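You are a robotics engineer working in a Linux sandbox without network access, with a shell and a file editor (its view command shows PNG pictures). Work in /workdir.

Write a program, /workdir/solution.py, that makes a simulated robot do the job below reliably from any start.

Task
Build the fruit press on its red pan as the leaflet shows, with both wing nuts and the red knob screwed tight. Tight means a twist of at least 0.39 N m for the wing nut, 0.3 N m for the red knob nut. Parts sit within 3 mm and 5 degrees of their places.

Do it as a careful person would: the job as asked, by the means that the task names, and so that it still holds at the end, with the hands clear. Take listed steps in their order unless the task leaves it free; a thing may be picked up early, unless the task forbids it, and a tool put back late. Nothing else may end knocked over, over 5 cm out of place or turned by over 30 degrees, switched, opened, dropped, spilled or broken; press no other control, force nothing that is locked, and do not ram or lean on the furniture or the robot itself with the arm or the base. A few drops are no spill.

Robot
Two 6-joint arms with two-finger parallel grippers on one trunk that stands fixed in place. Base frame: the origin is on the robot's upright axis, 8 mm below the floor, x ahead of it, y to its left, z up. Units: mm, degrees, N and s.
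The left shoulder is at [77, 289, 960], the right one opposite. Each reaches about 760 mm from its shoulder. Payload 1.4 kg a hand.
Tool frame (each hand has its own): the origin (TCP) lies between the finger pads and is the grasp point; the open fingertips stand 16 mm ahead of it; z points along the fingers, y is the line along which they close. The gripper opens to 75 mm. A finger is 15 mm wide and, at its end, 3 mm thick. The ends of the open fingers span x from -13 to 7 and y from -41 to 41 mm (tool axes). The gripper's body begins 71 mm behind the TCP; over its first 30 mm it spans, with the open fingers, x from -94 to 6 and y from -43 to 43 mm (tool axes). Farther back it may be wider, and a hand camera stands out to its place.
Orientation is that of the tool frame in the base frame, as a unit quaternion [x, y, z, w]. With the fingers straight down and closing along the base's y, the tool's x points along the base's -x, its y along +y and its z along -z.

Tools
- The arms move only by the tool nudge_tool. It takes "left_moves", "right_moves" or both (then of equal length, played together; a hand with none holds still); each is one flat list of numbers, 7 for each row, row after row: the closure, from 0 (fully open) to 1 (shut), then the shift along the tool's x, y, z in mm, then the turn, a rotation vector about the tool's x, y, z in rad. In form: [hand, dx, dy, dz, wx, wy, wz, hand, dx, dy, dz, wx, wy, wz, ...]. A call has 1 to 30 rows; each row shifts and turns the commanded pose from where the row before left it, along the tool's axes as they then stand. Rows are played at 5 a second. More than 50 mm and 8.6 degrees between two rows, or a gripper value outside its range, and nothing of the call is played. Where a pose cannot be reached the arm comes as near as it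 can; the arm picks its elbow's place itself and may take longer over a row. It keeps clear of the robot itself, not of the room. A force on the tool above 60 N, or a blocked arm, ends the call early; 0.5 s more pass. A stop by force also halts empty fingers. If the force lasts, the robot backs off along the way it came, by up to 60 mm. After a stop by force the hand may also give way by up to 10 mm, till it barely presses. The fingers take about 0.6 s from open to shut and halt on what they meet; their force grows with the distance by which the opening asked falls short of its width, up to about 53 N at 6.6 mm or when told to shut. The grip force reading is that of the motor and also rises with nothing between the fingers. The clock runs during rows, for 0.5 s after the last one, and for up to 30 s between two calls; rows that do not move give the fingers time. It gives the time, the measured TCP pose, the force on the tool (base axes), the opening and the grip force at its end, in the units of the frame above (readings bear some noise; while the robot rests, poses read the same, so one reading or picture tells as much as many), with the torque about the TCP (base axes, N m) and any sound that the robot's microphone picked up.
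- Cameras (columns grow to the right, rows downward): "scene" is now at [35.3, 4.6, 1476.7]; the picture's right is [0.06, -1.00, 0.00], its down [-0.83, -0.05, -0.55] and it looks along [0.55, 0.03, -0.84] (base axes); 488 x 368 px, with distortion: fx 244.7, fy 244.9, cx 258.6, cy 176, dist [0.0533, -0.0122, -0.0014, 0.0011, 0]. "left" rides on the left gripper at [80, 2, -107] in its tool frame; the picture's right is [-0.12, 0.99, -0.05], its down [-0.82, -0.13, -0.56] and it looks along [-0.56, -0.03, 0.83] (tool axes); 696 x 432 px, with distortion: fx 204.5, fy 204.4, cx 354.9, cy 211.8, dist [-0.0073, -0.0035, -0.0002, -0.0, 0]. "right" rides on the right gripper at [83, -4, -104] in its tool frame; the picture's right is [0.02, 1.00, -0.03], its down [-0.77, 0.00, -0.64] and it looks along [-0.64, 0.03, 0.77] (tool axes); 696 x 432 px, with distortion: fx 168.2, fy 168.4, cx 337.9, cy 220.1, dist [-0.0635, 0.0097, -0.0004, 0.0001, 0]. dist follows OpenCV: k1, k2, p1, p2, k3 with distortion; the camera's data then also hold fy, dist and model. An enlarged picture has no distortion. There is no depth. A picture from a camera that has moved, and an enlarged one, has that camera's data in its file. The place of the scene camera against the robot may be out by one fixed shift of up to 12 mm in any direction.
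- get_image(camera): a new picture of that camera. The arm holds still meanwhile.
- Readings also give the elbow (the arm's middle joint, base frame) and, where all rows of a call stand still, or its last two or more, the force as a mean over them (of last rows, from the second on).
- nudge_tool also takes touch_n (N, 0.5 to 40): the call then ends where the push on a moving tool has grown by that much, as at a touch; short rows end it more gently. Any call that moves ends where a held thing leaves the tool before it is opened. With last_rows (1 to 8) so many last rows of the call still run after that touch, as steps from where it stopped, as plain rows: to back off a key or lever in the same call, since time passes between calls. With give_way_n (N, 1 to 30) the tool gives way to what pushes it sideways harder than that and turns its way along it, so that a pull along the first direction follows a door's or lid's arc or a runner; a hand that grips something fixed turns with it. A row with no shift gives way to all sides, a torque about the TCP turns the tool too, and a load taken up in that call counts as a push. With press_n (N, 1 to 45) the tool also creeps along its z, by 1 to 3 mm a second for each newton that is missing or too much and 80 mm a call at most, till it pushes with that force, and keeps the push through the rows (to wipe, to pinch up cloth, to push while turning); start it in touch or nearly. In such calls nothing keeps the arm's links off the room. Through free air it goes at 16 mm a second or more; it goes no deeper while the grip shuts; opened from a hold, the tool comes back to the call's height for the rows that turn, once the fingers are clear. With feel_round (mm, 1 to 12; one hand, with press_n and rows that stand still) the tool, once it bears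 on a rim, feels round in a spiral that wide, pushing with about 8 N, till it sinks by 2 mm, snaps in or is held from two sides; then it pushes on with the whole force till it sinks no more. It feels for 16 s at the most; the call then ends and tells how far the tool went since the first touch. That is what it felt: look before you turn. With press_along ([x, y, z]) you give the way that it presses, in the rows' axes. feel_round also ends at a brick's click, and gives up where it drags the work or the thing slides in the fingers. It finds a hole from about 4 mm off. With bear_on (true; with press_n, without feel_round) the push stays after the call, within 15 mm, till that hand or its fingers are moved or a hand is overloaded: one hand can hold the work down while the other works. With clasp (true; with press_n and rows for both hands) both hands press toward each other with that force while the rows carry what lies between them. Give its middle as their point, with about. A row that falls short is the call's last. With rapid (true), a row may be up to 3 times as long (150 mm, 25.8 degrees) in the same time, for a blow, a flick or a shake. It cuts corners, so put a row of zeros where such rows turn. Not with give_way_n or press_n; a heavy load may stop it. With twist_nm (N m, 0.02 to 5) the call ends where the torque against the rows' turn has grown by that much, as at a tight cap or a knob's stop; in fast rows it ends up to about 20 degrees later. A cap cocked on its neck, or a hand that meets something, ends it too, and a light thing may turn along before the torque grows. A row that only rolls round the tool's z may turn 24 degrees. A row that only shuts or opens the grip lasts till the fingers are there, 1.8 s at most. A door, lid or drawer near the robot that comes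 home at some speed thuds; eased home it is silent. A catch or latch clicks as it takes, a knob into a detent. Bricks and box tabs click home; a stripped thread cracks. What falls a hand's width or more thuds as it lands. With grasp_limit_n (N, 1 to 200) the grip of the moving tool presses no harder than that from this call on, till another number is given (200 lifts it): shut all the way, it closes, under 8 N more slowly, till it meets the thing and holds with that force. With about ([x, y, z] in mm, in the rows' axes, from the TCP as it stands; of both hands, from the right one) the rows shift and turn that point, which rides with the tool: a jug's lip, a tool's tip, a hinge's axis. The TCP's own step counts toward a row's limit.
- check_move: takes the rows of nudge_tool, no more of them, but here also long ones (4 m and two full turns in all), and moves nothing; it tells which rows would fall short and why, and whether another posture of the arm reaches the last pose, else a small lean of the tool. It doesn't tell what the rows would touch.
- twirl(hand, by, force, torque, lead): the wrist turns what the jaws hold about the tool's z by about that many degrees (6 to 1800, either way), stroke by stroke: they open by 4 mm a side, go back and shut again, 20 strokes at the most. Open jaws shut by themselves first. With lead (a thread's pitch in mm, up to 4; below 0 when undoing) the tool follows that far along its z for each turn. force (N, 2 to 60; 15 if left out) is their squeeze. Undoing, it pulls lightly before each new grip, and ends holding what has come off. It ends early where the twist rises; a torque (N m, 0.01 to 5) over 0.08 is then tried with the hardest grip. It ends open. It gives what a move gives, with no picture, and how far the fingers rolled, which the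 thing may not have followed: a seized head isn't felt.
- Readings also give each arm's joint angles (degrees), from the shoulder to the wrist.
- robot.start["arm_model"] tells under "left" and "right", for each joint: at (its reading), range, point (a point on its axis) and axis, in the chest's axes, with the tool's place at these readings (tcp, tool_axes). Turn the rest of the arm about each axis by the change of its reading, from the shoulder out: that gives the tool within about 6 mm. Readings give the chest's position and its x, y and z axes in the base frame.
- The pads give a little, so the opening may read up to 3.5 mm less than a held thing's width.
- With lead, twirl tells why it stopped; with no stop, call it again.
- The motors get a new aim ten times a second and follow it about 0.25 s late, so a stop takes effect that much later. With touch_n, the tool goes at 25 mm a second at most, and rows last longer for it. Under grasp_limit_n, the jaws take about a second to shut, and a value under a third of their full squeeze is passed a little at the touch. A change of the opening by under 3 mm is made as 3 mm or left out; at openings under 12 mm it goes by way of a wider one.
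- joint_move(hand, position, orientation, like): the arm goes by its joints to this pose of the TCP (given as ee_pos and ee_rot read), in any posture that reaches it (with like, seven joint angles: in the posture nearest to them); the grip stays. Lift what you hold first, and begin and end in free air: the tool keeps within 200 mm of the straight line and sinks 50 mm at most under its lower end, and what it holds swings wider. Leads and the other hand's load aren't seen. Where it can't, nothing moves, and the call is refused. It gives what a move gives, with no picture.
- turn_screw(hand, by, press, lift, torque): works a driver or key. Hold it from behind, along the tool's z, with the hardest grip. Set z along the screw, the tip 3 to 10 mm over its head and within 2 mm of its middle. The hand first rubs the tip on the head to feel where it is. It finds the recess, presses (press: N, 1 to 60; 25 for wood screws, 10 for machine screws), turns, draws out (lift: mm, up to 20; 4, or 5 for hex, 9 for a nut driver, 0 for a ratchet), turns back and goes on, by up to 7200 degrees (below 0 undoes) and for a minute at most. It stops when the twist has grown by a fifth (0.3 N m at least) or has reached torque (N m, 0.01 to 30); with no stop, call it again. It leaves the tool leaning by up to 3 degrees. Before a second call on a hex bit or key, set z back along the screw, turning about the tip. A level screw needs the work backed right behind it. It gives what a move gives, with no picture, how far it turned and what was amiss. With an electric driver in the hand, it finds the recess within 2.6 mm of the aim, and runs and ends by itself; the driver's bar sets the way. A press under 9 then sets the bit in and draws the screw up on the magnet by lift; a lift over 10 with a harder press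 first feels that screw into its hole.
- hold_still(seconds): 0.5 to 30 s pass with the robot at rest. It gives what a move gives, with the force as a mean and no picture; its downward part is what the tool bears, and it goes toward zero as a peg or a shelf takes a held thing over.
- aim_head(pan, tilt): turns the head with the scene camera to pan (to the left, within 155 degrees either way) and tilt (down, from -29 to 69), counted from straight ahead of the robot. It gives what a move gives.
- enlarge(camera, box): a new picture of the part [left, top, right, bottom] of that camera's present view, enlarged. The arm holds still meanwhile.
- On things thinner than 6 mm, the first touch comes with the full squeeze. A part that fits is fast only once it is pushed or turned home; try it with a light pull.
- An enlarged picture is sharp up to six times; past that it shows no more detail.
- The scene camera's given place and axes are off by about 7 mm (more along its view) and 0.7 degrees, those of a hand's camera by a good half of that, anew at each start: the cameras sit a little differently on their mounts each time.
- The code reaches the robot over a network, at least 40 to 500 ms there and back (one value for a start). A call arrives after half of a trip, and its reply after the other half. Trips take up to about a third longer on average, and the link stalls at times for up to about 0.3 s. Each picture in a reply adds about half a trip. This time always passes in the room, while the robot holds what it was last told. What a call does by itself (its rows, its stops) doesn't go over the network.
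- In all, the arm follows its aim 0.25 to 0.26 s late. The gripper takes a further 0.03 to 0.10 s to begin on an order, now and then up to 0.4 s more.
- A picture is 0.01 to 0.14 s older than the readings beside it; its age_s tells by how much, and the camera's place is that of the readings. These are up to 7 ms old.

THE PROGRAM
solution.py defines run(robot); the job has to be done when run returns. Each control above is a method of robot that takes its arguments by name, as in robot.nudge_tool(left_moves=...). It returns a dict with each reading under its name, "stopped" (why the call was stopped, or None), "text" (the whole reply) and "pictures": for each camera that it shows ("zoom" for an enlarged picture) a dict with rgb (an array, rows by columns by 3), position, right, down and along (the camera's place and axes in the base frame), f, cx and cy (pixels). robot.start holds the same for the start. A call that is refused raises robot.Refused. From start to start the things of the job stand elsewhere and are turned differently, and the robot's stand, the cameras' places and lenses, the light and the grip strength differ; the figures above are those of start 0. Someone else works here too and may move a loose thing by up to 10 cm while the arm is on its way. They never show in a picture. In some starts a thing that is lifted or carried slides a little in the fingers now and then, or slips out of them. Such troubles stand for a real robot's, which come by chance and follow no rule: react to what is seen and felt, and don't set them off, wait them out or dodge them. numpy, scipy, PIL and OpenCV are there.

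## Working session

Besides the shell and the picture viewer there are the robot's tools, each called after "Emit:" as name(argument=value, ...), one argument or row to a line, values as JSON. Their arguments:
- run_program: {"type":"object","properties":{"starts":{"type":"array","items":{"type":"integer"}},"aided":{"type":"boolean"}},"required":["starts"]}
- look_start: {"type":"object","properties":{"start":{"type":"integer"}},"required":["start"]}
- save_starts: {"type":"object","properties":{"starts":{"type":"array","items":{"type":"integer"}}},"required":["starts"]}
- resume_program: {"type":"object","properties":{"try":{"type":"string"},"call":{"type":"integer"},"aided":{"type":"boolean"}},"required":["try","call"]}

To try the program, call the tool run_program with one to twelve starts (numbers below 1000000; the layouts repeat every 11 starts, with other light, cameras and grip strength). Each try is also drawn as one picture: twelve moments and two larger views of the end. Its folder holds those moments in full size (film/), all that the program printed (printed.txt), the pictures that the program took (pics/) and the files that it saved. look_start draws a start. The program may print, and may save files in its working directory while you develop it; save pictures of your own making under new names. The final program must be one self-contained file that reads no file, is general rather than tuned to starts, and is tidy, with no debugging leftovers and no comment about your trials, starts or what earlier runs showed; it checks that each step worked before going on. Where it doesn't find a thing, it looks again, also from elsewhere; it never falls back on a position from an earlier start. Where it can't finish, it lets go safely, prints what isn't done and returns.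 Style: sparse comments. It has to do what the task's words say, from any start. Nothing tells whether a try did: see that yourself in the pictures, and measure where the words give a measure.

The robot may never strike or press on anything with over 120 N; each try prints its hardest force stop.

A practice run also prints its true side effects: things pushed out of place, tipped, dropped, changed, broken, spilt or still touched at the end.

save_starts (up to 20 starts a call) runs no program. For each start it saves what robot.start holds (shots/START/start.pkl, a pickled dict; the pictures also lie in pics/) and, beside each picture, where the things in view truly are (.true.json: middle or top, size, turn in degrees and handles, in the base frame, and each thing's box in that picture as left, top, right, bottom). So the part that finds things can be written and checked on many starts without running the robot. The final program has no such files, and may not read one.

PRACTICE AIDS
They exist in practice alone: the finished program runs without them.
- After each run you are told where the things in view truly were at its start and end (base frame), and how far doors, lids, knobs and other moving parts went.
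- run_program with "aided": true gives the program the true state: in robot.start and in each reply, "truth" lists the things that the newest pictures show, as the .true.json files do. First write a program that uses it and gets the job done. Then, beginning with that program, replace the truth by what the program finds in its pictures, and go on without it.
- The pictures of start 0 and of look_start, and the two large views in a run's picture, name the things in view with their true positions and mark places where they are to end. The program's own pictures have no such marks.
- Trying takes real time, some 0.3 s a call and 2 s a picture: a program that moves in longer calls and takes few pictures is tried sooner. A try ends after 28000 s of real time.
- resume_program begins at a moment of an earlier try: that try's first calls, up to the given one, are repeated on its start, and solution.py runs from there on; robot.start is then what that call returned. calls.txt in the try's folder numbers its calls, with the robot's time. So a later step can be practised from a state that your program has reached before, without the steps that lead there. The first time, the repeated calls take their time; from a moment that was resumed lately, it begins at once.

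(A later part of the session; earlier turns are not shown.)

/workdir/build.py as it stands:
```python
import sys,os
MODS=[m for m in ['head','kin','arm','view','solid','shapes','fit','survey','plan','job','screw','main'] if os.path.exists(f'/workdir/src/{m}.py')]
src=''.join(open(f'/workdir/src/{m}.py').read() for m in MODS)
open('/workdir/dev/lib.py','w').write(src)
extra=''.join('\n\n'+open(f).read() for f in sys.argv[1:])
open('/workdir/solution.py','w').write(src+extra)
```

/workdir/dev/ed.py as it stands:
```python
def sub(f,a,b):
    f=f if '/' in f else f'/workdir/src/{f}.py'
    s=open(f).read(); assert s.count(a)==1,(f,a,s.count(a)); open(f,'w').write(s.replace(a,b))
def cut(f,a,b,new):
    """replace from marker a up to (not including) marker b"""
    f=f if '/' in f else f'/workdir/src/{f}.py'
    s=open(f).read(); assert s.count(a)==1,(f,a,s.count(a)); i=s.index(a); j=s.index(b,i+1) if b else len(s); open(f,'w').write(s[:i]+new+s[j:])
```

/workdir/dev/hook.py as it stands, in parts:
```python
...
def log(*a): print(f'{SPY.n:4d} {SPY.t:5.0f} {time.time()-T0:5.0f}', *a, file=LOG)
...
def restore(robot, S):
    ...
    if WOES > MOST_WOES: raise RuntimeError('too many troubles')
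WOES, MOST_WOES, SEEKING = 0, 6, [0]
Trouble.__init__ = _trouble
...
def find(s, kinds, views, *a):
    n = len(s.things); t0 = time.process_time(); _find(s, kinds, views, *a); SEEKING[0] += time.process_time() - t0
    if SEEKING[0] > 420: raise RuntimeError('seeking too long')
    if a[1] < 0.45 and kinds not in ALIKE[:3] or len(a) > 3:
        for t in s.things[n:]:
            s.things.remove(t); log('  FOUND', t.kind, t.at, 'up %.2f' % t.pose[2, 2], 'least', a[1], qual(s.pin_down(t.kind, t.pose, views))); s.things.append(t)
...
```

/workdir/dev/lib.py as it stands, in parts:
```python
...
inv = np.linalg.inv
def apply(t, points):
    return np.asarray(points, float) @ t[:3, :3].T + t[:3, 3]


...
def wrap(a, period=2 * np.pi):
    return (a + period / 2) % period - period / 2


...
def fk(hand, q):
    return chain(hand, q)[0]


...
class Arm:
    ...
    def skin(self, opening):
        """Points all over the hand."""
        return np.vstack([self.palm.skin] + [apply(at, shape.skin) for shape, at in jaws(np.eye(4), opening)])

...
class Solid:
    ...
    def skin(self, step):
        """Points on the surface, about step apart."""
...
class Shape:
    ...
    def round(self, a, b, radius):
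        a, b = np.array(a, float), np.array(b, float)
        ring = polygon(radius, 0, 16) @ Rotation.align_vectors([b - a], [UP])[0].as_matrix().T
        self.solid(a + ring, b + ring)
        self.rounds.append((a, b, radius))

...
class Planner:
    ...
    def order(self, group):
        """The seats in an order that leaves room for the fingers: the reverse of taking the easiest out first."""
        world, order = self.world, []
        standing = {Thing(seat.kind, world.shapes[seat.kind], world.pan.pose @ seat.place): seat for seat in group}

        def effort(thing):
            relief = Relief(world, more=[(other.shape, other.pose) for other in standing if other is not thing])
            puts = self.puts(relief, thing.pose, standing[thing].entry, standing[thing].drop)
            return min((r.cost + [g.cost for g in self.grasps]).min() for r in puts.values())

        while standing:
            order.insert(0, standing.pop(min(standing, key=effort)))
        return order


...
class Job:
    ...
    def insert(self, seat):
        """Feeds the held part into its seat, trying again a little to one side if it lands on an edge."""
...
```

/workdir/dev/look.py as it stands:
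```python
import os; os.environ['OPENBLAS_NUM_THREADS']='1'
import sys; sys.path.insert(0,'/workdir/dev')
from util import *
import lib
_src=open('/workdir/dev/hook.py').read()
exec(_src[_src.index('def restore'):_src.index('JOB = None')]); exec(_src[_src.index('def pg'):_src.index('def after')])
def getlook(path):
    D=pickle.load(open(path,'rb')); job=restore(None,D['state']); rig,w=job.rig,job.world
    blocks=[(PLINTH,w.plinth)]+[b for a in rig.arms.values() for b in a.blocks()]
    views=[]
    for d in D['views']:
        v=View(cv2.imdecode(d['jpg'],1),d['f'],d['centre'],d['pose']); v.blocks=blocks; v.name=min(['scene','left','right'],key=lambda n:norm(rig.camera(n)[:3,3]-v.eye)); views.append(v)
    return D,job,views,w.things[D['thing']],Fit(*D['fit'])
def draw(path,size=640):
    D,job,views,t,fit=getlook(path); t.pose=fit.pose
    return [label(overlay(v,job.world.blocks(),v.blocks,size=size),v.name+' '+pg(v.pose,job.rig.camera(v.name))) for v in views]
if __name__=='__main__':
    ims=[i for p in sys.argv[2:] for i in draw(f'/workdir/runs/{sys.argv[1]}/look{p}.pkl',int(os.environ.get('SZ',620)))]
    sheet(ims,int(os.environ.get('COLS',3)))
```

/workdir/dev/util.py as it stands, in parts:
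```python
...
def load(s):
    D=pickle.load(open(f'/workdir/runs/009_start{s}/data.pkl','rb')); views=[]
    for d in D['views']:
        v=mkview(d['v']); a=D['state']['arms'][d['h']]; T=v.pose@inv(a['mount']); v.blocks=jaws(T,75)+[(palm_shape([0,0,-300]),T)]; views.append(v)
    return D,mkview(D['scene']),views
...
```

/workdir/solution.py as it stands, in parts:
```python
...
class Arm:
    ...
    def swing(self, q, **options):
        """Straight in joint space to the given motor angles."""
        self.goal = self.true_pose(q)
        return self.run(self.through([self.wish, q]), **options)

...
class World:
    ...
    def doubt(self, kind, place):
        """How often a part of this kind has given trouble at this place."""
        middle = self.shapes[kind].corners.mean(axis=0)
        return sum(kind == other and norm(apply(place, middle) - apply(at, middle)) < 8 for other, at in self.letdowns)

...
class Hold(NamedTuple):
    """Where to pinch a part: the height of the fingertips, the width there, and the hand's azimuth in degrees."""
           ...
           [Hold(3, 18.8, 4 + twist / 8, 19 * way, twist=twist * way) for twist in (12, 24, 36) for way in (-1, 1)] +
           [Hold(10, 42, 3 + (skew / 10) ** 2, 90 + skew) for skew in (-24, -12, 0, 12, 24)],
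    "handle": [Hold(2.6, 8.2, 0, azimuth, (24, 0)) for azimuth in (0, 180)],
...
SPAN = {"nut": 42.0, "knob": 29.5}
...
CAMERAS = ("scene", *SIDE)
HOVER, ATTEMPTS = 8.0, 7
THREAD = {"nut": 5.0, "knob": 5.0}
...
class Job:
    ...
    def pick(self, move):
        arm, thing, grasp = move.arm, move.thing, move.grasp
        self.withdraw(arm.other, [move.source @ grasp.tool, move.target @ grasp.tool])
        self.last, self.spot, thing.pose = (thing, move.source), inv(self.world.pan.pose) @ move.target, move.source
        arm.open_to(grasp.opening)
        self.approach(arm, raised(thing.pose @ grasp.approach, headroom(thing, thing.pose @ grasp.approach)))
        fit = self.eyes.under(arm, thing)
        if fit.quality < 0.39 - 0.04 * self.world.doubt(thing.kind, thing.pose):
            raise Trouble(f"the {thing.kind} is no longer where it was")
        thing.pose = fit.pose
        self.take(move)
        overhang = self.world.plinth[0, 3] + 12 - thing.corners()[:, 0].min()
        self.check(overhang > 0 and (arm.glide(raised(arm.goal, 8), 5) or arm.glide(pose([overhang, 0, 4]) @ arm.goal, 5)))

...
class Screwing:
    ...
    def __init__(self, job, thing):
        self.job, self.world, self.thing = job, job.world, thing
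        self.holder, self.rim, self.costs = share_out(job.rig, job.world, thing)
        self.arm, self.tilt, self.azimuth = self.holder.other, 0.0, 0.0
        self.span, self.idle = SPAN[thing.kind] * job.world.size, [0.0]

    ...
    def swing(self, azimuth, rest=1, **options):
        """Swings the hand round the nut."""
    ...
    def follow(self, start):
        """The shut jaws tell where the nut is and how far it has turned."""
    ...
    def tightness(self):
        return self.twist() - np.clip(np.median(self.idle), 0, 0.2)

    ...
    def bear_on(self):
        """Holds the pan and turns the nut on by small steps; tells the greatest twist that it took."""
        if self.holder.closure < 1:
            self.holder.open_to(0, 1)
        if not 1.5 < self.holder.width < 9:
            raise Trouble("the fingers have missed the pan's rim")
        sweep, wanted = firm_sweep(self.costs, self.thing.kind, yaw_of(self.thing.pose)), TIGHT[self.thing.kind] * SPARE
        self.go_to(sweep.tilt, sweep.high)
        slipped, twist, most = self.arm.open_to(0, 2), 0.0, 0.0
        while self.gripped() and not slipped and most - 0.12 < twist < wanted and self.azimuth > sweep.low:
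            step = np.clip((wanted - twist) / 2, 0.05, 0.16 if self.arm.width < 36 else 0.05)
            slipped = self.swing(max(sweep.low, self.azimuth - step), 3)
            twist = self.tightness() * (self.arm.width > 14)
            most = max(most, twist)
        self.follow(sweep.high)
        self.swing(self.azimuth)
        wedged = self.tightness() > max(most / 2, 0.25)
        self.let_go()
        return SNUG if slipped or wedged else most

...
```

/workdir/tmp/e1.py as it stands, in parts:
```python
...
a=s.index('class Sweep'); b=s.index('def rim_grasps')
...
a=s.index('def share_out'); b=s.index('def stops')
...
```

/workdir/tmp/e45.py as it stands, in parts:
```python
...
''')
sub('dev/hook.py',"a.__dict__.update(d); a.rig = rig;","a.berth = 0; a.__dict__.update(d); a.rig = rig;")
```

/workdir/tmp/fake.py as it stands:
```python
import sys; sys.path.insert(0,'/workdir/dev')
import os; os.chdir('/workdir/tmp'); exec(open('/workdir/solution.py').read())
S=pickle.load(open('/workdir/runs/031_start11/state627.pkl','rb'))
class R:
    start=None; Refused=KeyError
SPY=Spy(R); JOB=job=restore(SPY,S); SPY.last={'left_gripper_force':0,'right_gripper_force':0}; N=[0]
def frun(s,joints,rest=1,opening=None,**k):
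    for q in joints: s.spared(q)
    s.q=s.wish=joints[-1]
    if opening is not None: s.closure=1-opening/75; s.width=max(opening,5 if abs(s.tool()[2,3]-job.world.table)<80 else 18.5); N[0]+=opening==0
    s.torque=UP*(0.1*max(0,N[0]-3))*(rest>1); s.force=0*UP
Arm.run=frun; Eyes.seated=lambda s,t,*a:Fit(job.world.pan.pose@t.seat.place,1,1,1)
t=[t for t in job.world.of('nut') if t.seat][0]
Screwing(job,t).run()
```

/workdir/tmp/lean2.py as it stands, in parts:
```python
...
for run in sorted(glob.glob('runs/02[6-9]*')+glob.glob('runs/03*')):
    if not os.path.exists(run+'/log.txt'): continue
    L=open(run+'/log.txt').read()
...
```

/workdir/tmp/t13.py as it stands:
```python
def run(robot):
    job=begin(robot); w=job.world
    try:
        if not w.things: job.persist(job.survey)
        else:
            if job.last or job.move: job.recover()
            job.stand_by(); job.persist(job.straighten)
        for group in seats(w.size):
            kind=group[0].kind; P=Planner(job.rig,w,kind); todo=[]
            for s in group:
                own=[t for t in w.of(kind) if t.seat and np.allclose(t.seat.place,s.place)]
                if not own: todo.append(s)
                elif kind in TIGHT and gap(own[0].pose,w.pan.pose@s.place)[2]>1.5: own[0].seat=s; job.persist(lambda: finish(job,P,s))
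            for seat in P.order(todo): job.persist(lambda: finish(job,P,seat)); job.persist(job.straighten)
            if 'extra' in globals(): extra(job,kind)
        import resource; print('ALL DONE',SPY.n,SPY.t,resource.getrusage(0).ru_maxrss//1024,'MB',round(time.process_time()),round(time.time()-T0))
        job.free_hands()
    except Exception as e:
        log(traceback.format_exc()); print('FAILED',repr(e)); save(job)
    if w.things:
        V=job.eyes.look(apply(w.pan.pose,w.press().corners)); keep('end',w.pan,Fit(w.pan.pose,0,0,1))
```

```bash
cd /workdir && cat > tmp/d17.py <<'E'
import sys,glob,re; sys.path.insert(0,'dev')
from look import *
np.set_printoptions(precision=1,suppress=True,linewidth=200)
for run in sorted(glob.glob('runs/03[6-9]_*')+glob.glob('runs/04*')):
    L=open(run+'/log.txt').read().split('\n')
    for i,l in enumerate(L):
        if 'MOVE nut' in l:
            nxt=[]
            for m in L[i+1:]:
                if 'MOVE ' in m or 'STATE' in m: break
                nxt.append(m)
            st=[m for m in nxt if 'standing' in m]; sh=[m for m in nxt if 'shut' in m]; ih=[m for m in nxt if 'in_hand' in m]
            if not st or not sh: continue
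            D=pickle.load(open(f'{run}/look{int(st[-1].split()[0])}_stand.pkl','rb')); job=restore(None,D['state']); a=job.rig.arms['left' if 'left' in l else 'right']
            g=inv(D['fit'][0])@a.goal; az=np.degrees(wrap(np.arctan2(-g[0,1],g[1,1]),np.pi))
            print(run[5:],l[l.index(']')+2:-10],'az %.0f'%az,sh[0][20:],ih[0][28:] if ih else 'NONE')
E
python3 tmp/d17.py
```

```text
041_start33 left direct cost 3.9 tilt 45 w 41.9 az -89  shut 41.8  q0.52 s1.9 [ 0.4 -0.2 -0.9][-0.3 -0.1 -1.5]
041_start33 left STAGE cost 0.0 tilt 0 w 18.7 az 1  shut 17.8  q0.58 s1.2 [ 0.5 -0.4 -0.6][ 0.9  1.2 -0.3]
041_start33 left direct cost 3.4 tilt 30 w 41.9 az 89  shut 41.8  q0.63 s2.6 [ 1.2 -0.6  0.3][-0.   1.2  0.3]
042_start34 right direct cost 5.5 tilt -22 w 19.5 az 18  shut 19.2  q0.60 s2.5 [-0.7  1.   1. ][-0.  -0.6  0.2]
042_start34 right STAGE cost 9.3 tilt -15 w 19.5 az -55  shut 26.5 NONE
042_start35 right direct cost 4.3 tilt 45 w 19.0 az -17  shut 18.9  q0.56 s2.0 [ 0.1  1.5 -0.3][ 0.2  0.3 -0.1]
042_start35 left direct cost 2.6 tilt 30 w 19.0 az -1  shut 18.0  q0.60 s1.8 [ 0.2 -1.1  0.5][0.2 0.4 0.4]
042_start37 right direct cost 2.5 tilt -15 w 19.0 az 1  shut 18.0  q0.67 s1.4 [ 0.2 -0.8 -0.6][-0.2  0.4 -0.1]
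042_start37 right direct cost 2.3 tilt 38 w 19.0 az 0  shut 18.0  q0.64 s1.5 [-0.5  0.3  0.3][-0.9 -0.  -0.7]
042_start38 right direct cost 3.8 tilt 38 w 19.7 az 17  shut 19.3  q0.63 s2.2 [0.8 0.5 1.1][ 0.6 -0.   0.1]
042_start38 left direct cost 3.1 tilt 45 w 19.7 az 0  shut 18.4  q0.57 s1.8 [-0.4  0.1  1.9][-0.6  0.  -0.7]
043_start34 right direct cost 8.1 tilt -22 w 19.5 az 18  shut 19.4  q0.62 s2.6 [0.6 0.6 0.4][ 0.2 -0.3 -0.6]
043_start34 right STAGE cost 9.3 tilt -15 w 19.5 az -55  shut 21.9  q0.46 s2.0 [-0.7 -1.2  0.1][ 4.5 -2.2 -7.4]
043_start34 right direct cost 0.8 tilt 15 w 19.5 az -6  shut 18.4  q0.56 s2.0 [-0.6  1.   1.6][-0.7 -0.  -0.6]
043_start39 right direct cost 2.4 tilt 0 w 19.9 az 0  shut 18.9  q0.57 s1.6 [ 1.9 -0.4 -0.6][ 0.3 -0.1  0.1]
043_start39 left direct cost 3.3 tilt 30 w 19.9 az -0  shut 18.9  q0.62 s1.8 [ 0.5 -0.4  1.1][-0.7 -0.2 -0.4]
043_start40 right direct cost 4.1 tilt 45 w 42.6 az -89  shut 42.5  q0.58 s2.0 [1.1 1.3 1.8][-2.7 -0.2 -0.2]
043_start40 left direct cost 3.2 tilt 38 w 19.1 az 1  shut 17.9  q0.61 s1.9 [-0.2  0.1  0. ][-0.6 -0.2  0.1]
043_start43 left direct cost 3.4 tilt 30 w 42.2 az 89  shut 42.2  q0.64 s2.6 [1.1 0.2 2.1][0.9 1.4 0.1]
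043_start43 left direct cost 3.6 tilt 38 w 42.2 az -75  shut 42.2  q0.61 s2.2 [-0.2  0.   0.5][1.3 0.1 0.5]
045_start41 left STAGE cost 0.0 tilt 0 w 19.7 az 1  shut 18.7  q0.50 s1.3 [-1.1 -0.6  0.4][ 1.3  1.  -0.5]
045_start41 left direct cost 6.1 tilt 45 w 43.9 az 79  shut 43.7  q0.61 s2.1 [-0.   0.4  1.4][-1.   0.2 -0.6]
045_start41 left direct cost 4.9 tilt 30 w 43.9 az -79  shut 43.7  q0.63 s2.2 [1.  1.1 0.7][0.2 0.7 0.2]
045_start42 left direct cost 2.8 tilt 30 w 18.7 az 1  shut 17.5  q0.61 s1.7 [ 0.4 -0.4 -1.7][ 0.1 -0.3 -0.1]
045_start42 left direct cost 4.1 tilt -22 w 18.7 az 1  shut 17.5  q0.59 s2.3 [ 1.2  0.3 -0.1][-0.1  1.1 -0.4]
045_start44 left direct cost 3.9 tilt 45 w 41.9 az -90  shut 41.8  q0.56 s2.0 [ 1.6 -1.3 -0.1][ 0.6  1.1 -1.5]
045_start44 left STAGE cost 0.0 tilt 0 w 18.8 az 0  shut 17.6  q0.68 s1.2 [ 0.3  0.2 -1.1][-0.2  0.8 -0.2]
045_start44 left direct cost 3.4 tilt 30 w 41.9 az 89  shut 41.8  q0.64 s2.6 [-0.4  0.3  1.1][-0.4  0.8 -0.2]
045_start45 right direct cost 10.3 tilt -30 w 43.5 az 66  shut 3.8 NONE
045_start45 left STAGE cost 4.3 tilt -15 w 19.5 az -5  shut 18.5  q0.54 s2.2 [-0.3 -0.2  1.6][-0.2 -0.9  1.9]
045_start45 right direct cost 2.3 tilt 15 w 19.5 az 1  shut 18.5  q0.62 s1.9 [-0.5  0.5  0.5][-0.7 -0.3 -0.1]
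045_start45 right direct cost 13.4 tilt -15 w 19.5 az -56  shut 19.0  q0.56 s2.3 [ 9.  -0.2  1.9][-0.5  2.5 -0.7]
045_start46 right direct cost 3.9 tilt 23 w 42.5 az 90  shut 42.4  q0.68 s2.1 [-0.8  0.6  1.8][0.6 1.1 0.9]
045_start46 left direct cost 2.6 tilt 30 w 19.0 az 0  shut 17.9  q0.64 s1.9 [-0.8 -0.4  2.5][-0.3 -0.3 -0.1]
045_start47 left direct cost 3.5 tilt 45 w 20.1 az 15  shut 20.0  q0.57 s1.8 [0.3 0.2 1.2][-1.6  0.2 -1.2]
045_start47 left direct cost 2.7 tilt 30 w 20.1 az -1  shut 19.0  q0.62 s2.0 [-0.5 -1.1  1. ][ 0.8 -0.1  0.2]
```

```bash
cd /workdir && cat > tmp/e50.py <<'E'
import sys; sys.path.insert(0,'dev')
from ed import *
sub('plan','[Hold(10, 42, 3 + (skew / 10) ** 2, 90 + skew) for skew in (-24, -12, 0, 12, 24)]','[Hold(10, 42, 3 + (skew / 11) ** 4, 90 + skew) for skew in (-24, -18, -12, 0, 12, 18, 24)]')
sub('job','        if fit.quality < 0.39 - 0.04 * self.world.doubt(thing.kind, thing.pose):','        if fit.seen > 0.05 and fit.quality < 0.39 - 0.04 * self.world.doubt(thing.kind, thing.pose):')
sub('job','HOVER, ATTEMPTS = 8.0, 7','HOVER, ATTEMPTS = 8.0, 9')
sub('screw','self.span, self.idle = SPAN[thing.kind] * job.world.size, [0.0]','self.span, self.idle, self.peak = SPAN[thing.kind] * job.world.size, [0.0], 0.0')
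sub('screw','''            step = np.clip((wanted - twist) / 2, 0.05, 0.16 if self.arm.width < 36 else 0.05)
''','''            self.peak = max(self.peak, self.tightness())
            step = np.clip((wanted - self.peak) / 2, 0.05, 0.16 if self.arm.width < 36 else 0.05)
''')
sub('screw','''        self.follow(sweep.high)
        self.swing(self.azimuth)
''','''        self.peak = most
        self.follow(sweep.high)
        self.swing(self.azimuth)
''')
sub('dev/hook.py','WOES, MOST_WOES, SEEKING = 0, 6, [0]','WOES, MOST_WOES, SEEKING = 0, 11, [0]')
sub('dev/hook.py','SEEKING[0] > 420','SEEKING[0] > 900')
E
python3 tmp/e50.py; python3 build.py dev/hook.py tmp/t13.py && cp solution.py tmp/sol_046.py && python3 -c "import solution" && python3 tmp/fake.py | tail -2; grep -h "BORE" runs/04[2-5]*/log.txt | awk '{print $5}' | sort -n | tr '\n' ' '; grep -ho "!!.*" runs/04[2-5]*/log.txt | cut -c1-150 | sed 's/[0-9.]\+/N/g' | sort | uniq -c | sort -rn | head -20
```

```text
The nut is tight at 0.60 N m.
0.05 0.15 0.15 0.15 0.15 0.15 0.15 0.28 0.32 0.34 0.37 0.41 0.44 0.45 0.45 0.48 0.49 0.49 0.49 0.50 0.50 0.50 0.52 0.53 0.53 0.55 0.56 0.57 0.59 0.60 0.63 0.64 0.64 0.65 0.65 0.66 0.67 0.68 0.69 0.69 0.70 0.70 0.70 0.70 0.71 0.71 0.73 0.75 0.76 0.76 0.78 0.78 0.79 0.97 0.97 1.15 1.41      14 !! nudge_tool stopped in row N (right hand): the torque grew by the amount asked; the commanded pose is now the measured one ['stopped in row N (rig
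     10 !! nudge_tool stopped in row N (left hand): the torque grew by the amount asked; the commanded pose is now the measured one ['stopped in row N (left
      9 !! nudge_tool stopped in row N (right hand): the torque grew by the amount asked; the commanded pose is now the measured one ['stopped in row N (right
      9 !! nudge_tool stopped in row N (left hand): the torque grew by the amount asked; the commanded pose is now the measured one ['stopped in row N (left h
      3 !! nudge_tool None ["right hand out of reach, approached as far as the arm can: row N (row N: the arm would meet the robot's body; short by N mm an
      2 !! nudge_tool None ["right hand out of reach, approached as far as the arm can: row N (row N: the arm would meet the robot's body; short by N mm and
      1 !! nudge_tool stopped in row N (right hand): the held thing left the tool; the commanded pose is now the measured one ['stopped in row N (right hand):
      1 !! nudge_tool stopped in row N (left hand): the held thing left the tool; the commanded pose is now the measured one ['stopped in row N (left hand): t
      1 !! nudge_tool None ["right hand out of reach, approached as far as the arm can: row N (row N: the arm would meet the robot's body; short by N mm 
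```

Emit:
run_program(
  starts=[48,49,50,51,52,53,56],
  aided=true,
)

```text
start 48: the program ran to its end; ended at 1942 s after 996 calls; force stops 0; side effects: none; picture: runs/046_start48/film.png
truly, at the start (base frame, mm): press pan middle [446.0, -61.0, 841.0], turned -89.0 degrees; foot ring middle [283.0, 207.0, 763.0], turned 96.0 degrees; oak stave middle [444.0, -282.0, 802.0], turned 95.0 degrees; oak stave middle [422.0, -335.0, 802.0], turned 99.0 degrees; oak stave middle [454.0, -396.0, 802.0], turned 95.0 degrees; oak stave middle [578.0, -409.0, 797.0], turned -60.0 degrees; oak stave middle [487.0, -403.0, 802.0], turned 117.0 degrees; oak stave middle [482.0, -326.0, 802.0], turned 80.0 degrees; oak stave middle [567.0, -345.0, 797.0], turned -55.0 degrees; oak stave middle [619.0, -358.0, 797.0], turned -83.0 degrees; long sleeve middle [388.0, -261.0, 785.0], turned 15.0 degrees; short sleeve middle [412.0, -396.0, 776.0], turned 53.0 degrees; long sleeve middle [366.0, -304.0, 785.0], turned 15.0 degrees; short sleeve middle [388.0, -450.0, 776.0], turned -96.0 degrees; top hoop middle [439.0, 200.0, 763.0], turned 94.0 degrees; press plate middle [294.0, -309.0, 817.0], turned 65.0 degrees
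truly, at the end (base frame, mm): press pan middle [445.0, -61.0, 841.0], turned -90.0 degrees; foot ring middle [454.0, -61.0, 775.0], turned 90.0 degrees; oak stave middle [508.0, -61.0, 818.0], turned 91.0 degrees; oak stave middle [491.0, -23.0, 818.0], turned 135.0 degrees; oak stave middle [401.0, -61.0, 818.0], turned -90.0 degrees; oak stave middle [492.0, -98.0, 818.0], turned 46.0 degrees; oak stave middle [417.0, -99.0, 818.0], turned -45.0 degrees; oak stave middle [455.0, -113.0, 818.0], turned -179.0 degrees; oak stave middle [454.0, -7.0, 818.0], turned 1.0 degrees; oak stave middle [416.0, -24.0, 818.0], turned 46.0 degrees; long sleeve middle [453.0, 30.0, 809.0], turned 36.0 degrees; short sleeve middle [453.0, 30.0, 878.0], turned 36.0 degrees; long sleeve middle [454.0, -150.0, 809.0], turned 120.0 degrees; short sleeve middle [454.0, -150.0, 878.0], turned -63.0 degrees; top hoop middle [454.0, -61.0, 848.0], turned 91.0 degrees; press plate middle [454.0, -59.0, 830.0], turned 68.0 degrees
67 a nut has been moved
The nut is tight at 0.65 N m.
The nut is tight at 0.72 N m.
The knob is tight at 0.51 N m.
ALL DONE 993 1937.5 460 MB 409 3696

start 49: the program ran to its end; ended at 2215 s after 1024 calls; force stops 0; side effects: none; picture: runs/046_start49/film.png
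truly, at the start (base frame, mm): press pan middle [516.0, -160.0, 826.0], turned 100.0 degrees; foot ring middle [367.0, 173.0, 744.0], turned -131.0 degrees; oak stave middle [451.0, -369.0, 784.0], turned 85.0 degrees; oak stave middle [417.0, -430.0, 784.0], turned 71.0 degrees; oak stave middle [466.0, -476.0, 784.0], turned 73.0 degrees; oak stave middle [649.0, -431.0, 780.0], turned 179.0 degrees; oak stave middle [580.0, -396.0, 780.0], turned 71.0 degrees; oak stave middle [556.0, -573.0, 780.0], turned -53.0 degrees; oak stave middle [593.0, -455.0, 780.0], turned -24.0 degrees; oak stave middle [648.0, -507.0, 780.0], turned 100.0 degrees; long sleeve middle [368.0, -302.0, 762.0], turned 171.0 degrees; short sleeve middle [394.0, -467.0, 758.0], turned -139.0 degrees; long sleeve middle [374.0, -437.0, 767.0], turned -29.0 degrees; short sleeve middle [392.0, -519.0, 758.0], turned 0.0 degrees; top hoop middle [522.0, 160.0, 744.0], turned 87.0 degrees; press plate middle [298.0, -362.0, 801.0], turned 63.0 degrees
truly, at the end (base frame, mm): press pan middle [516.0, -160.0, 826.0], turned 100.0 degrees; foot ring middle [507.0, -162.0, 757.0], turned 100.0 degrees; oak stave middle [561.0, -152.0, 801.0], turned 100.0 degrees; oak stave middle [517.0, -216.0, 801.0], turned -170.0 degrees; oak stave middle [497.0, -108.0, 801.0], turned 10.0 degrees; oak stave middle [463.0, -130.0, 801.0], turned -125.0 degrees; oak stave middle [452.0, -171.0, 801.0], turned 100.0 degrees; oak stave middle [538.0, -117.0, 801.0], turned -35.0 degrees; oak stave middle [552.0, -193.0, 801.0], turned 55.0 degrees; oak stave middle [475.0, -206.0, 801.0], turned 145.0 degrees; long sleeve middle [522.0, -253.0, 792.0], turned -26.0 degrees; short sleeve middle [523.0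, -252.0, 863.0], turned 160.0 degrees; long sleeve middle [491.0, -69.0, 792.0], turned 37.0 degrees; short sleeve middle [491.0, -70.0, 863.0], turned 38.0 degrees; top hoop middle [507.0, -161.0, 832.0], turned 100.0 degrees; press plate middle [505.0, -161.0, 813.0], turned 82.0 degrees
The nut is tight at 0.70 N m.
737 a nut has been moved
The nut is tight at 0.71 N m.
The knob is tight at 0.51 N m.
ALL DONE 1021 2209.7 435 MB 383 4050

start 50: the program ran to its end; ended at 2099 s after 1016 calls; force stops 0; side effects: none; picture: runs/046_start50/film.png
truly, at the start (base frame, mm): press pan middle [425.0, -86.0, 840.0], turned -73.0 degrees; foot ring middle [263.0, 181.0, 758.0], turned 102.0 degrees; oak stave middle [455.0, -322.0, 799.0], turned 100.0 degrees; oak stave middle [443.0, -365.0, 799.0], turned 108.0 degrees; oak stave middle [422.0, -481.0, 799.0], turned -101.0 degrees; oak stave middle [486.0, -497.0, 799.0], turned 100.0 degrees; oak stave middle [587.0, -330.0, 794.0], turned -129.0 degrees; oak stave middle [639.0, -475.0, 794.0], turned 77.0 degrees; oak stave middle [687.0, -505.0, 794.0], turned -2.0 degrees; oak stave middle [592.0, -382.0, 794.0], turned -15.0 degrees; long sleeve middle [389.0, -352.0, 782.0], turned -137.0 degrees; short sleeve middle [350.0, -280.0, 767.0], turned -18.0 degrees; long sleeve middle [414.0, -377.0, 782.0], turned -14.0 degrees; short sleeve middle [415.0, -529.0, 772.0], turned 76.0 degrees; top hoop middle [413.0, 221.0, 758.0], turned -93.0 degrees; press plate middle [313.0, -362.0, 815.0], turned -52.0 degrees
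truly, at the end (base frame, mm): press pan middle [424.0, -85.0, 840.0], turned -74.0 degrees; foot ring middle [433.0, -82.0, 771.0], turned -74.0 degrees; oak stave middle [449.0, -136.0, 816.0], turned -164.0 degrees; oak stave middle [461.0, -35.0, 816.0], turned 151.0 degrees; oak stave middle [419.0, -29.0, 816.0], turned -164.0 degrees; oak stave middle [482.0, -110.0, 816.0], turned -119.0 degrees; oak stave middle [385.0, -55.0, 816.0], turned -119.0 degrees; oak stave middle [407.0, -130.0, 816.0], turned 151.0 degrees; oak stave middle [380.0, -98.0, 816.0], turned 106.0 degrees; oak stave middle [487.0, -68.0, 816.0], turned 106.0 degrees; long sleeve middle [459.0, -174.0, 806.0], turned 26.0 degrees; short sleeve middle [460.0, -172.0, 878.0], turned -20.0 degrees; long sleeve middle [406.0, 8.0, 806.0], turned -11.0 degrees; short sleeve middle [408.0, 8.0, 878.0], turned 89.0 degrees; top hoop middle [433.0, -83.0, 847.0], turned -74.0 degrees; press plate middle [432.0, -82.0, 828.0], turned -14.0 degrees
466 askew 1
614 a nut has been moved
The nut is tight at 0.68 N m.
The nut is tight at 0.68 N m.
The knob is tight at 0.49 N m.
ALL DONE 1013 2093.1 419 MB 379 3787

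start 51: the program ran to its end; ended at 2684 s after 1241 calls; force stops 0; side effects: none; picture: runs/046_start51/film.png
truly, at the start (base frame, mm): press pan middle [550.0, 119.0, 835.0], turned -76.0 degrees; foot ring middle [373.0, 418.0, 757.0], turned -84.0 degrees; oak stave middle [556.0, -102.0, 795.0], turned -99.0 degrees; oak stave middle [491.0, -241.0, 795.0], turned -30.0 degrees; oak stave middle [570.0, -233.0, 795.0], turned 84.0 degrees; oak stave middle [565.0, -289.0, 795.0], turned 85.0 degrees; oak stave middle [741.0, -122.0, 791.0], turned -58.0 degrees; oak stave middle [686.0, -314.0, 791.0], turned 76.0 degrees; oak stave middle [760.0, -290.0, 791.0], turned 81.0 degrees; oak stave middle [595.0, -327.0, 795.0], turned 4.0 degrees; long sleeve middle [553.0, -189.0, 779.0], turned 164.0 degrees; short sleeve middle [521.0, -115.0, 769.0], turned -68.0 degrees; long sleeve middle [514.0, -149.0, 779.0], turned 12.0 degrees; short sleeve middle [491.0, -298.0, 769.0], turned -76.0 degrees; top hoop middle [526.0, 436.0, 757.0], turned 135.0 degrees; press plate middle [449.0, -119.0, 811.0], turned 30.0 degrees
truly, at the end (base frame, mm): press pan middle [550.0, 119.0, 835.0], turned -76.0 degrees; foot ring middle [559.0, 121.0, 769.0], turned -76.0 degrees; oak stave middle [605.0, 94.0, 811.0], turned -120.0 degrees; oak stave middle [573.0, 70.0, 811.0], turned 14.0 degrees; oak stave middle [546.0, 173.0, 811.0], turned 14.0 degrees; oak stave middle [587.0, 167.0, 811.0], turned 149.0 degrees; oak stave middle [514.0, 148.0, 811.0], turned 59.0 degrees; oak stave middle [532.0, 75.0, 811.0], turned 149.0 degrees; oak stave middle [509.0, 108.0, 811.0], turned 104.0 degrees; oak stave middle [611.0,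 134.0, 811.0], turned -76.0 degrees; long sleeve middle [538.0, 208.0, 802.0], turned -179.0 degrees; short sleeve middle [581.0, 34.0, 871.0], turned -101.0 degrees; long sleeve middle [581.0, 34.0, 802.0], turned 5.0 degrees; short sleeve middle [538.0, 208.0, 871.0], turned -124.0 degrees; top hoop middle [559.0, 121.0, 842.0], turned 104.0 degrees; press plate middle [559.0, 122.0, 823.0], turned 53.0 degrees
572 the arm was stopped (stopped in row 9 (left hand): the held thing left
579 the hoop can't be seen in the fingers
635 askew 1
The nut is tight at 0.67 N m.
The nut is tight at 0.71 N m.
The knob is tight at 0.49 N m.
ALL DONE 1238 2676.7 419 MB 435 4467

start 52: the program ran to its end; ended at 2345 s after 1150 calls; force stops 0; side effects: none; picture: runs/046_start52/film.png
truly, at the start (base frame, mm): press pan middle [574.0, 112.0, 842.0], turned -84.0 degrees; foot ring middle [384.0, 374.0, 761.0], turned -95.0 degrees; oak stave middle [515.0, -105.0, 801.0], turned 97.0 degrees; oak stave middle [548.0, -155.0, 801.0], turned 103.0 degrees; oak stave middle [548.0, -215.0, 801.0], turned 86.0 degrees; oak stave middle [644.0, -94.0, 797.0], turned 166.0 degrees; oak stave middle [571.0, -99.0, 801.0], turned 97.0 degrees; oak stave middle [578.0, -157.0, 801.0], turned 97.0 degrees; oak stave middle [674.0, -210.0, 797.0], turned 124.0 degrees; oak stave middle [742.0, -280.0, 797.0], turned 57.0 degrees; long sleeve middle [447.0, -132.0, 784.0], turned 170.0 degrees; short sleeve middle [484.0, -202.0, 775.0], turned 107.0 degrees; long sleeve middle [463.0, -254.0, 784.0], turned -177.0 degrees; short sleeve middle [501.0, -282.0, 775.0], turned 166.0 degrees; top hoop middle [543.0, 405.0, 761.0], turned -112.0 degrees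; press plate middle [344.0, -150.0, 818.0], turned -69.0 degrees
truly, at the end (base frame, mm): press pan middle [572.0, 112.0, 842.0], turned -85.0 degrees; foot ring middle [582.0, 112.0, 774.0], turned -85.0 degrees; oak stave middle [636.0, 117.0, 818.0], turned 95.0 degrees; oak stave middle [577.0, 166.0, 818.0], turned -175.0 degrees; oak stave middle [617.0, 154.0, 818.0], turned 140.0 degrees; oak stave middle [587.0, 58.0, 818.0], turned -175.0 degrees; oak stave middle [624.0, 77.0, 818.0], turned 50.0 degrees; oak stave middle [528.0, 107.0, 818.0], turned 95.0 degrees; oak stave middle [547.0, 70.0, 818.0], turned 140.0 degrees; oak stave middle [540.0, 148.0, 818.0], turned -132.0 degrees; long sleeve middle [574.0, 206.0, 809.0], turned -164.0 degrees; short sleeve middle [574.0, 204.0, 880.0], turned 102.0 degrees; long sleeve middle [589.0, 20.0, 809.0], turned -96.0 degrees; short sleeve middle [589.0, 20.0, 880.0], turned 179.0 degrees; top hoop middle [581.0, 113.0, 849.0], turned -85.0 degrees; press plate middle [581.0, 114.0, 830.0], turned 14.0 degrees
97 a stave has been moved
The nut is tight at 0.75 N m.
The nut is tight at 0.71 N m.
The knob is tight at 0.56 N m.
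ALL DONE 1147 2339.1 408 MB 431 4068

start 53: the program ran to its end; ended at 2441 s after 1107 calls; force stops 0; side effects: none; picture: runs/046_start53/film.png
truly, at the start (base frame, mm): press pan middle [483.0, 151.0, 839.0], turned -87.0 degrees; foot ring middle [305.0, 425.0, 762.0], turned 98.0 degrees; oak stave middle [508.0, -241.0, 800.0], turned 72.0 degrees; oak stave middle [420.0, -255.0, 800.0], turned 10.0 degrees; oak stave middle [504.0, -174.0, 800.0], turned -66.0 degrees; oak stave middle [482.0, -278.0, 800.0], turned 93.0 degrees; oak stave middle [623.0, -73.0, 795.0], turned -163.0 degrees; oak stave middle [618.0, -262.0, 795.0], turned 84.0 degrees; oak stave middle [721.0, -65.0, 795.0], turned -24.0 degrees; oak stave middle [516.0, -300.0, 800.0], turned -82.0 degrees; long sleeve middle [445.0, -195.0, 784.0], turned -141.0 degrees; short sleeve middle [401.0, -103.0, 775.0], turned 126.0 degrees; long sleeve middle [409.0, -152.0, 784.0], turned 56.0 degrees; short sleeve middle [406.0, -292.0, 775.0], turned 53.0 degrees; top hoop middle [464.0, 441.0, 762.0], turned -49.0 degrees; press plate middle [314.0, -135.0, 815.0], turned -152.0 degrees
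truly, at the end (base frame, mm): press pan middle [477.0, 151.0, 839.0], turned -91.0 degrees; foot ring middle [485.0, 150.0, 774.0], turned 89.0 degrees; oak stave middle [449.0, 189.0, 816.0], turned 44.0 degrees; oak stave middle [484.0, 98.0, 816.0], turned -1.0 degrees; oak stave middle [447.0, 114.0, 816.0], turned -47.0 degrees; oak stave middle [537.0, 149.0, 816.0], turned -91.0 degrees; oak stave middle [433.0, 151.0, 816.0], turned -91.0 degrees; oak stave middle [523.0, 186.0, 816.0], turned 134.0 degrees; oak stave middle [486.0, 202.0, 816.0], turned -1.0 degrees; oak stave middle [521.0, 112.0, 816.0], turned 44.0 degrees; long sleeve middle [488.0, 239.0, 807.0], turned -122.0 degrees; short sleeve middle [483.0, 62.0, 875.0], turned -161.0 degrees; long sleeve middle [483.0, 62.0, 807.0], turned -160.0 degrees; short sleeve middle [487.0, 239.0, 875.0], turned 38.0 degrees; top hoop middle [486.0, 150.0, 845.0], turned -91.0 degrees; press plate middle [485.0, 151.0, 827.0], turned 169.0 degrees
The nut is tight at 0.72 N m.
The nut is tight at 0.85 N m.
The knob is tight at 0.52 N m.
ALL DONE 1104 2433.8 431 MB 399 4207

start 56: the program ran to its end; ended at 2331 s after 1082 calls; force stops 0; side effects: none; picture: runs/046_start56/film.png
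truly, at the start (base frame, mm): press pan middle [388.0, -153.0, 843.0], turned -96.0 degrees; foot ring middle [273.0, 156.0, 763.0], turned 109.0 degrees; oak stave middle [315.0, -414.0, 802.0], turned 111.0 degrees; oak stave middle [347.0, -454.0, 802.0], turned 88.0 degrees; oak stave middle [375.0, -408.0, 802.0], turned -84.0 degrees; oak stave middle [473.0, -420.0, 797.0], turned 176.0 degrees; oak stave middle [505.0, -385.0, 797.0], turned -22.0 degrees; oak stave middle [489.0, -494.0, 797.0], turned -38.0 degrees; oak stave middle [561.0, -546.0, 797.0], turned 179.0 degrees; oak stave middle [399.0, -572.0, 802.0], turned 88.0 degrees; long sleeve middle [268.0, -537.0, 785.0], turned -71.0 degrees; short sleeve middle [273.0, -384.0, 776.0], turned 15.0 degrees; long sleeve middle [270.0, -469.0, 785.0], turned -151.0 degrees; short sleeve middle [283.0, -568.0, 776.0], turned -139.0 degrees; top hoop middle [433.0, 137.0, 763.0], turned -67.0 degrees; press plate middle [207.0, -411.0, 818.0], turned 163.0 degrees
truly, at the end (base frame, mm): press pan middle [387.0, -153.0, 843.0], turned -96.0 degrees; foot ring middle [397.0, -154.0, 775.0], turned 84.0 degrees; oak stave middle [451.0, -160.0, 819.0], turned -96.0 degrees; oak stave middle [431.0, -196.0, 819.0], turned -141.0 degrees; oak stave middle [344.0, -148.0, 819.0], turned 84.0 degrees; oak stave middle [438.0, -119.0, 819.0], turned 130.0 degrees; oak stave middle [403.0, -100.0, 819.0], turned -6.0 degrees; oak stave middle [355.0, -189.0, 819.0], turned -51.0 degrees; oak stave middle [363.0, -112.0, 819.0], turned -141.0 degrees; oak stave middle [392.0, -208.0, 819.0], turned 174.0 degrees; long sleeve middle [387.0, -245.0, 809.0], turned 120.0 degrees; short sleeve middle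 [406.0, -62.0, 880.0], turned 8.0 degrees; long sleeve middle [405.0, -63.0, 809.0], turned -10.0 degrees; short sleeve middle [387.0, -245.0, 880.0], turned -103.0 degrees; top hoop middle [397.0, -154.0, 850.0], turned -96.0 degrees; press plate middle [396.0, -154.0, 831.0], turned 174.0 degrees
472 askew 1
646 the arm fell short or touched something
670 the arm fell short or touched something
The nut is tight at 0.64 N m.
The nut is tight at 0.68 N m.
The knob is tight at 0.49 N m.
ALL DONE 1079 2324.4 445 MB 449 3983
```

```bash
cd /workdir; awk '$1>=636 && $1<=712' runs/046_start56/log.txt | grep -v "STATE\|anchor\|standing" | cut -c1-210; echo; awk '$1>=560 && $1<=625' runs/046_start51/log.txt | grep -v "STATE\|anchor\|standing"| cut -c1-200; cat > tmp/d18.py <<'E'
import sys; sys.path.insert(0,'dev')
from look import *
np.set_printoptions(precision=1,suppress=True,linewidth=200)
for n in (646,670):
    job=restore(None,pickle.load(open(f'runs/046_start56/state{n}.pkl','rb'))); a=job.rig.arms['right']
    T=fk('right',a.q); P=apply(T,a.skin(a.width))
    print('tcp',T[:3,3],'z',T[:3,2].round(2)*10,'x',T[:3,0]*10,'w',a.width)
    for lo,hi in (740,783),(783,820),(820,861),(861,880),(880,900),(900,950):
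        m=(P[:,2]>lo)&(P[:,2]<hi)
        if m.any(): k=np.flatnonzero(m)[P[m,0].argmin()]; print('    ',lo,hi,P[k],'tool',a.skin(a.width)[k])
E
python3 tmp/d18.py; sed -n 108,144p src/shapes.py
```

```text
 637  1184  1803   ASKEW []
 637  1184  1810 MOVE nut [185.3 -60.8 752.8] left direct cost 9.2 tilt 45 w 43.5 short 0.0
 641  1202  1822     WATCH [-1.1 -0.7  0.3] [-1.   0.4  0. ] 0.43/1.5 0.45/1.8 0.47/1.4
 645  1208  1827   !! nudge_tool None ["left hand out of reach, approached as far as the arm can: row 3 (row 3: the arm would meet the robot's body; short by 4.0 mm and 0.0 degrees)"]
 646  1208  1827 TROUBLE the arm fell short or touched something [55.0, 74.5] ['pick', 'take', 'descend', 'glide', 'run']
 665  1215  1854 MOVE nut [185.3 -60.7 752.2] right STAGE cost 4.8 tilt -15 w 43.5 short 0.0
 669  1244  1867   !! nudge_tool None ["right hand out of reach, approached as far as the arm can: row 24 (row 24: the arm would meet the robot's body; short by 26.0 mm and 0.0 degrees)"]
 670  1244  1868 TROUBLE the arm fell short or touched something [75.0, 54.5] ['fill', 'pick', 'approach', 'travel', 'run']
 691  1256  1898 MOVE nut [184.8 -60.6 753.5] right STAGE cost 6.3 tilt -22 w 19.5 short 0.0
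 697  1286  1914     WATCH [-4.1  0.4  1.1] [ 0.1 -0.6  1. ] 0.65/1.4 0.83/0.9
 707  1304  1927     descended [-5.3 -0.1  0. ][ 0.  -0.1  0. ] [ 0.  -0.3  0. ]
 708  1306  1929     shut 19.0
 708  1306  1929     gripped 19.0 [-5.8 -0.1  0. ] [ 0.7 -0.5 -0.8]

 561  1108  1601   ASKEW []
 561  1108  1603 MOVE hoop [519.2 433.6 743.2] left direct cost 2.8 tilt 30 w 2.7 short 20.7
 565  1119  1611     WATCH [ 1.2 -0.3  0.1] [-1.   0.9  0.6] 0.71/2.0 0.72/1.7
 570  1127  1617     descended [-0.2 -0.5 -0.2][-0.   0.2 -0.3] [0.7 1.6 0.3]
 571  1129  1619     shut 2.0
 571  1129  1619     gripped 2.0 [ 0.2 -0.3  0.4] [-0.3  0.   0.5]
 572  1132  1623   !! nudge_tool stopped in row 9 (left hand): the held thing left the tool; the commanded pose is now the measured one ['stopped in row 9 (left hand): the held thing left the tool; th
 572  1132  1623 TROUBLE the arm was stopped (stopped in row 9 (left hand): the held thing left the tool; the commanded pose is now the measured one) [0.0, 74.6] ['<lambda>', 'finish', 'fill', 'insert
 576  1136  1628     in_hand q0.09 s2.0 [-1.1  0.1  1.3][ 0.8 -0.6  0.2]
 579  1136  1633     in_hand q0.09 s2.0 [-1.3  0.3  1.5][ 2.  -0.6  0.3]
 579  1136  1633 TROUBLE the hoop can't be seen in the fingers [0.0, 74.6] ['persist', 'recover', 'free_hands', 'put_down', 'sight']
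 580  1143  1635     aimed [ 0.7  0.4 -0.1] [ 0.2  0.3 -0.1]
 581  1146  1636     sink -2.5 [0.7 0.6 0. ] [-0.1  0.2  0.3] 0.0
 599  1155  1657   SEEK [[366.2 415.2 744.3]]
 601  1155  1666   FOUND hoop [510.  343.6 745.1] up 1.00 least 0.42 q0.52 s2.8
 601  1155  1666 MOVE hoop [510.  343.6 745.1] left direct cost 2.8 tilt 30 w 2.7 short 20.9
 605  1178  1674     WATCH [0.4 1.7 0.9] [ 0.1 -0.6  0.2] 0.61/1.7 0.72/1.0 0.80/1.1 0.81/1.0
 608  1182  1679     WATCH [1.  1.6 0.8] [-0.4  0.3  1.2] 0.61/1.5 0.72/1.0 0.81/1.0 0.82/1.0
 613  1190  1685     descended [-0.3  0.7 -0.3][-0.2 -0.1  0. ] [1.  0.5 1.5]
 614  1192  1686     shut 2.0
 614  1192  1686     gripped 2.0 [-0.4  0.8 -0. ] [-0.2  0.6 -0.4]
 618  1196  1696     in_hand q0.62 s2.2 [0.3 0.1 1.3][ 0.6 -0.2 -0.1]
 622  1208  1705     aimed [0.6 0.3 2.6] [ 1.3  0.1 -1. ]
 623  1211  1708     sink 83.4 [ 0.9 -0.2  1.7] [ 1.  -1.1 -0.9] 2.0
 624  1213  1710     sink 52.1 [ 0.5  0.4 -0.3] [-0.4 -0.3 -0.3] 2.0
 625  1215  1712     sink 20.9 [ 0.3  0.3 -0.9] [-0.5 -0.1 -0.4] 2.0
tcp [ 345.2 -544.1 1069.4] z [ 7.8  3.4 -5.2] x [-4.2 -3.2 -8.5] w 74.5
tcp [187.5 -40.8 873.1] z [-1.9 -0.4 -9.8] x [-8.7 -4.5  1.9] w 54.5
     820 861 [166.1 -17.  860.5] tool [ 5.5 30.2 15.5]
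     861 880 [166.9 -16.  866.6] tool [ 5.5 31.1  9.3]
     880 900 [168.4  -6.5 896.4] tool [  5.5  40.4 -20.6]
     900 950 [166.7   9.8 928. ] tool [  5.5  57.2 -52. ]
SYMMETRY = {"pan": 2, "ring": 2, "hoop": 2, "stave": 2, "beam": 2, "nut": 2, "handle": 4}
TIPPED = {"stave": [(90, 0), (90, 90)], "long sleeve": [(90, 0)], "short sleeve": [(90, 0)], "plate": [(106, 0)],
          "beam": [(95, 0)], "nut": [(109, 0), (90, 0)], "knob": [(45, 0), (90, 0)]}
REVERSIBLE = ("stave", "long sleeve", "short sleeve")


def finger_shape():
    """The finger on the tool's +y side with the jaws shut."""
    shape = Shape()
    cuts = [np.array([[back, inner, z], [5.5, inner, z], [5.5, front, z], [max(back, -12), front, z], [back, rear, z]])
            for z, back, inner, front, rear in [(15.5, -7, 0, 3, 3), (0, -20.5, 0, 5, 4), (-12, -31, 0, 9, 5),
                                                (-35, -54, 1, 20, 8), (-46, -72, 2, 27, 12), (-52, -98, 2, 30, 20),
                                                (-70, -98, 2, 30, 20)]]
    for a, b in zip(cuts, cuts[1:]):
        shape.solid(a, b)
    return shape


def palm_shape(camera):
    shape = Shape(7)
    shape.solid(oblong(-95, 6, -44, 44, -56), oblong(-95, 6, -44, 44, -90))
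    shape.solid(oblong(-95, -70, -17, 17, -90), oblong(-95, -70, -17, 17, -112))
    shape.round([-44, 0, -90], [-44, 0, -180], 30)
    x, y, z = camera
    shape.solid(*[oblong(x - 14, x + 18, y - 14, y + 14, z + dz) for dz in (4, -30)])
    shape.solid(*[oblong(-20, x, min(y, 0) - 12, max(y, 0) + 12, z + dz) for dz in (-10, -24)])
    return shape


FINGER = finger_shape()
LINK = Shape()
LINK.solid(polygon(23, -30, 8), polygon(37, 0, 8), polygon(23, 30, 8))
MIRROR = np.diag([1.0, -1, 1, 1])


def jaws(tool, width):
    return [(FINGER, tool @ side @ pose([0, width / 2, 0])) for side in (np.eye(4), MIRROR)]
```

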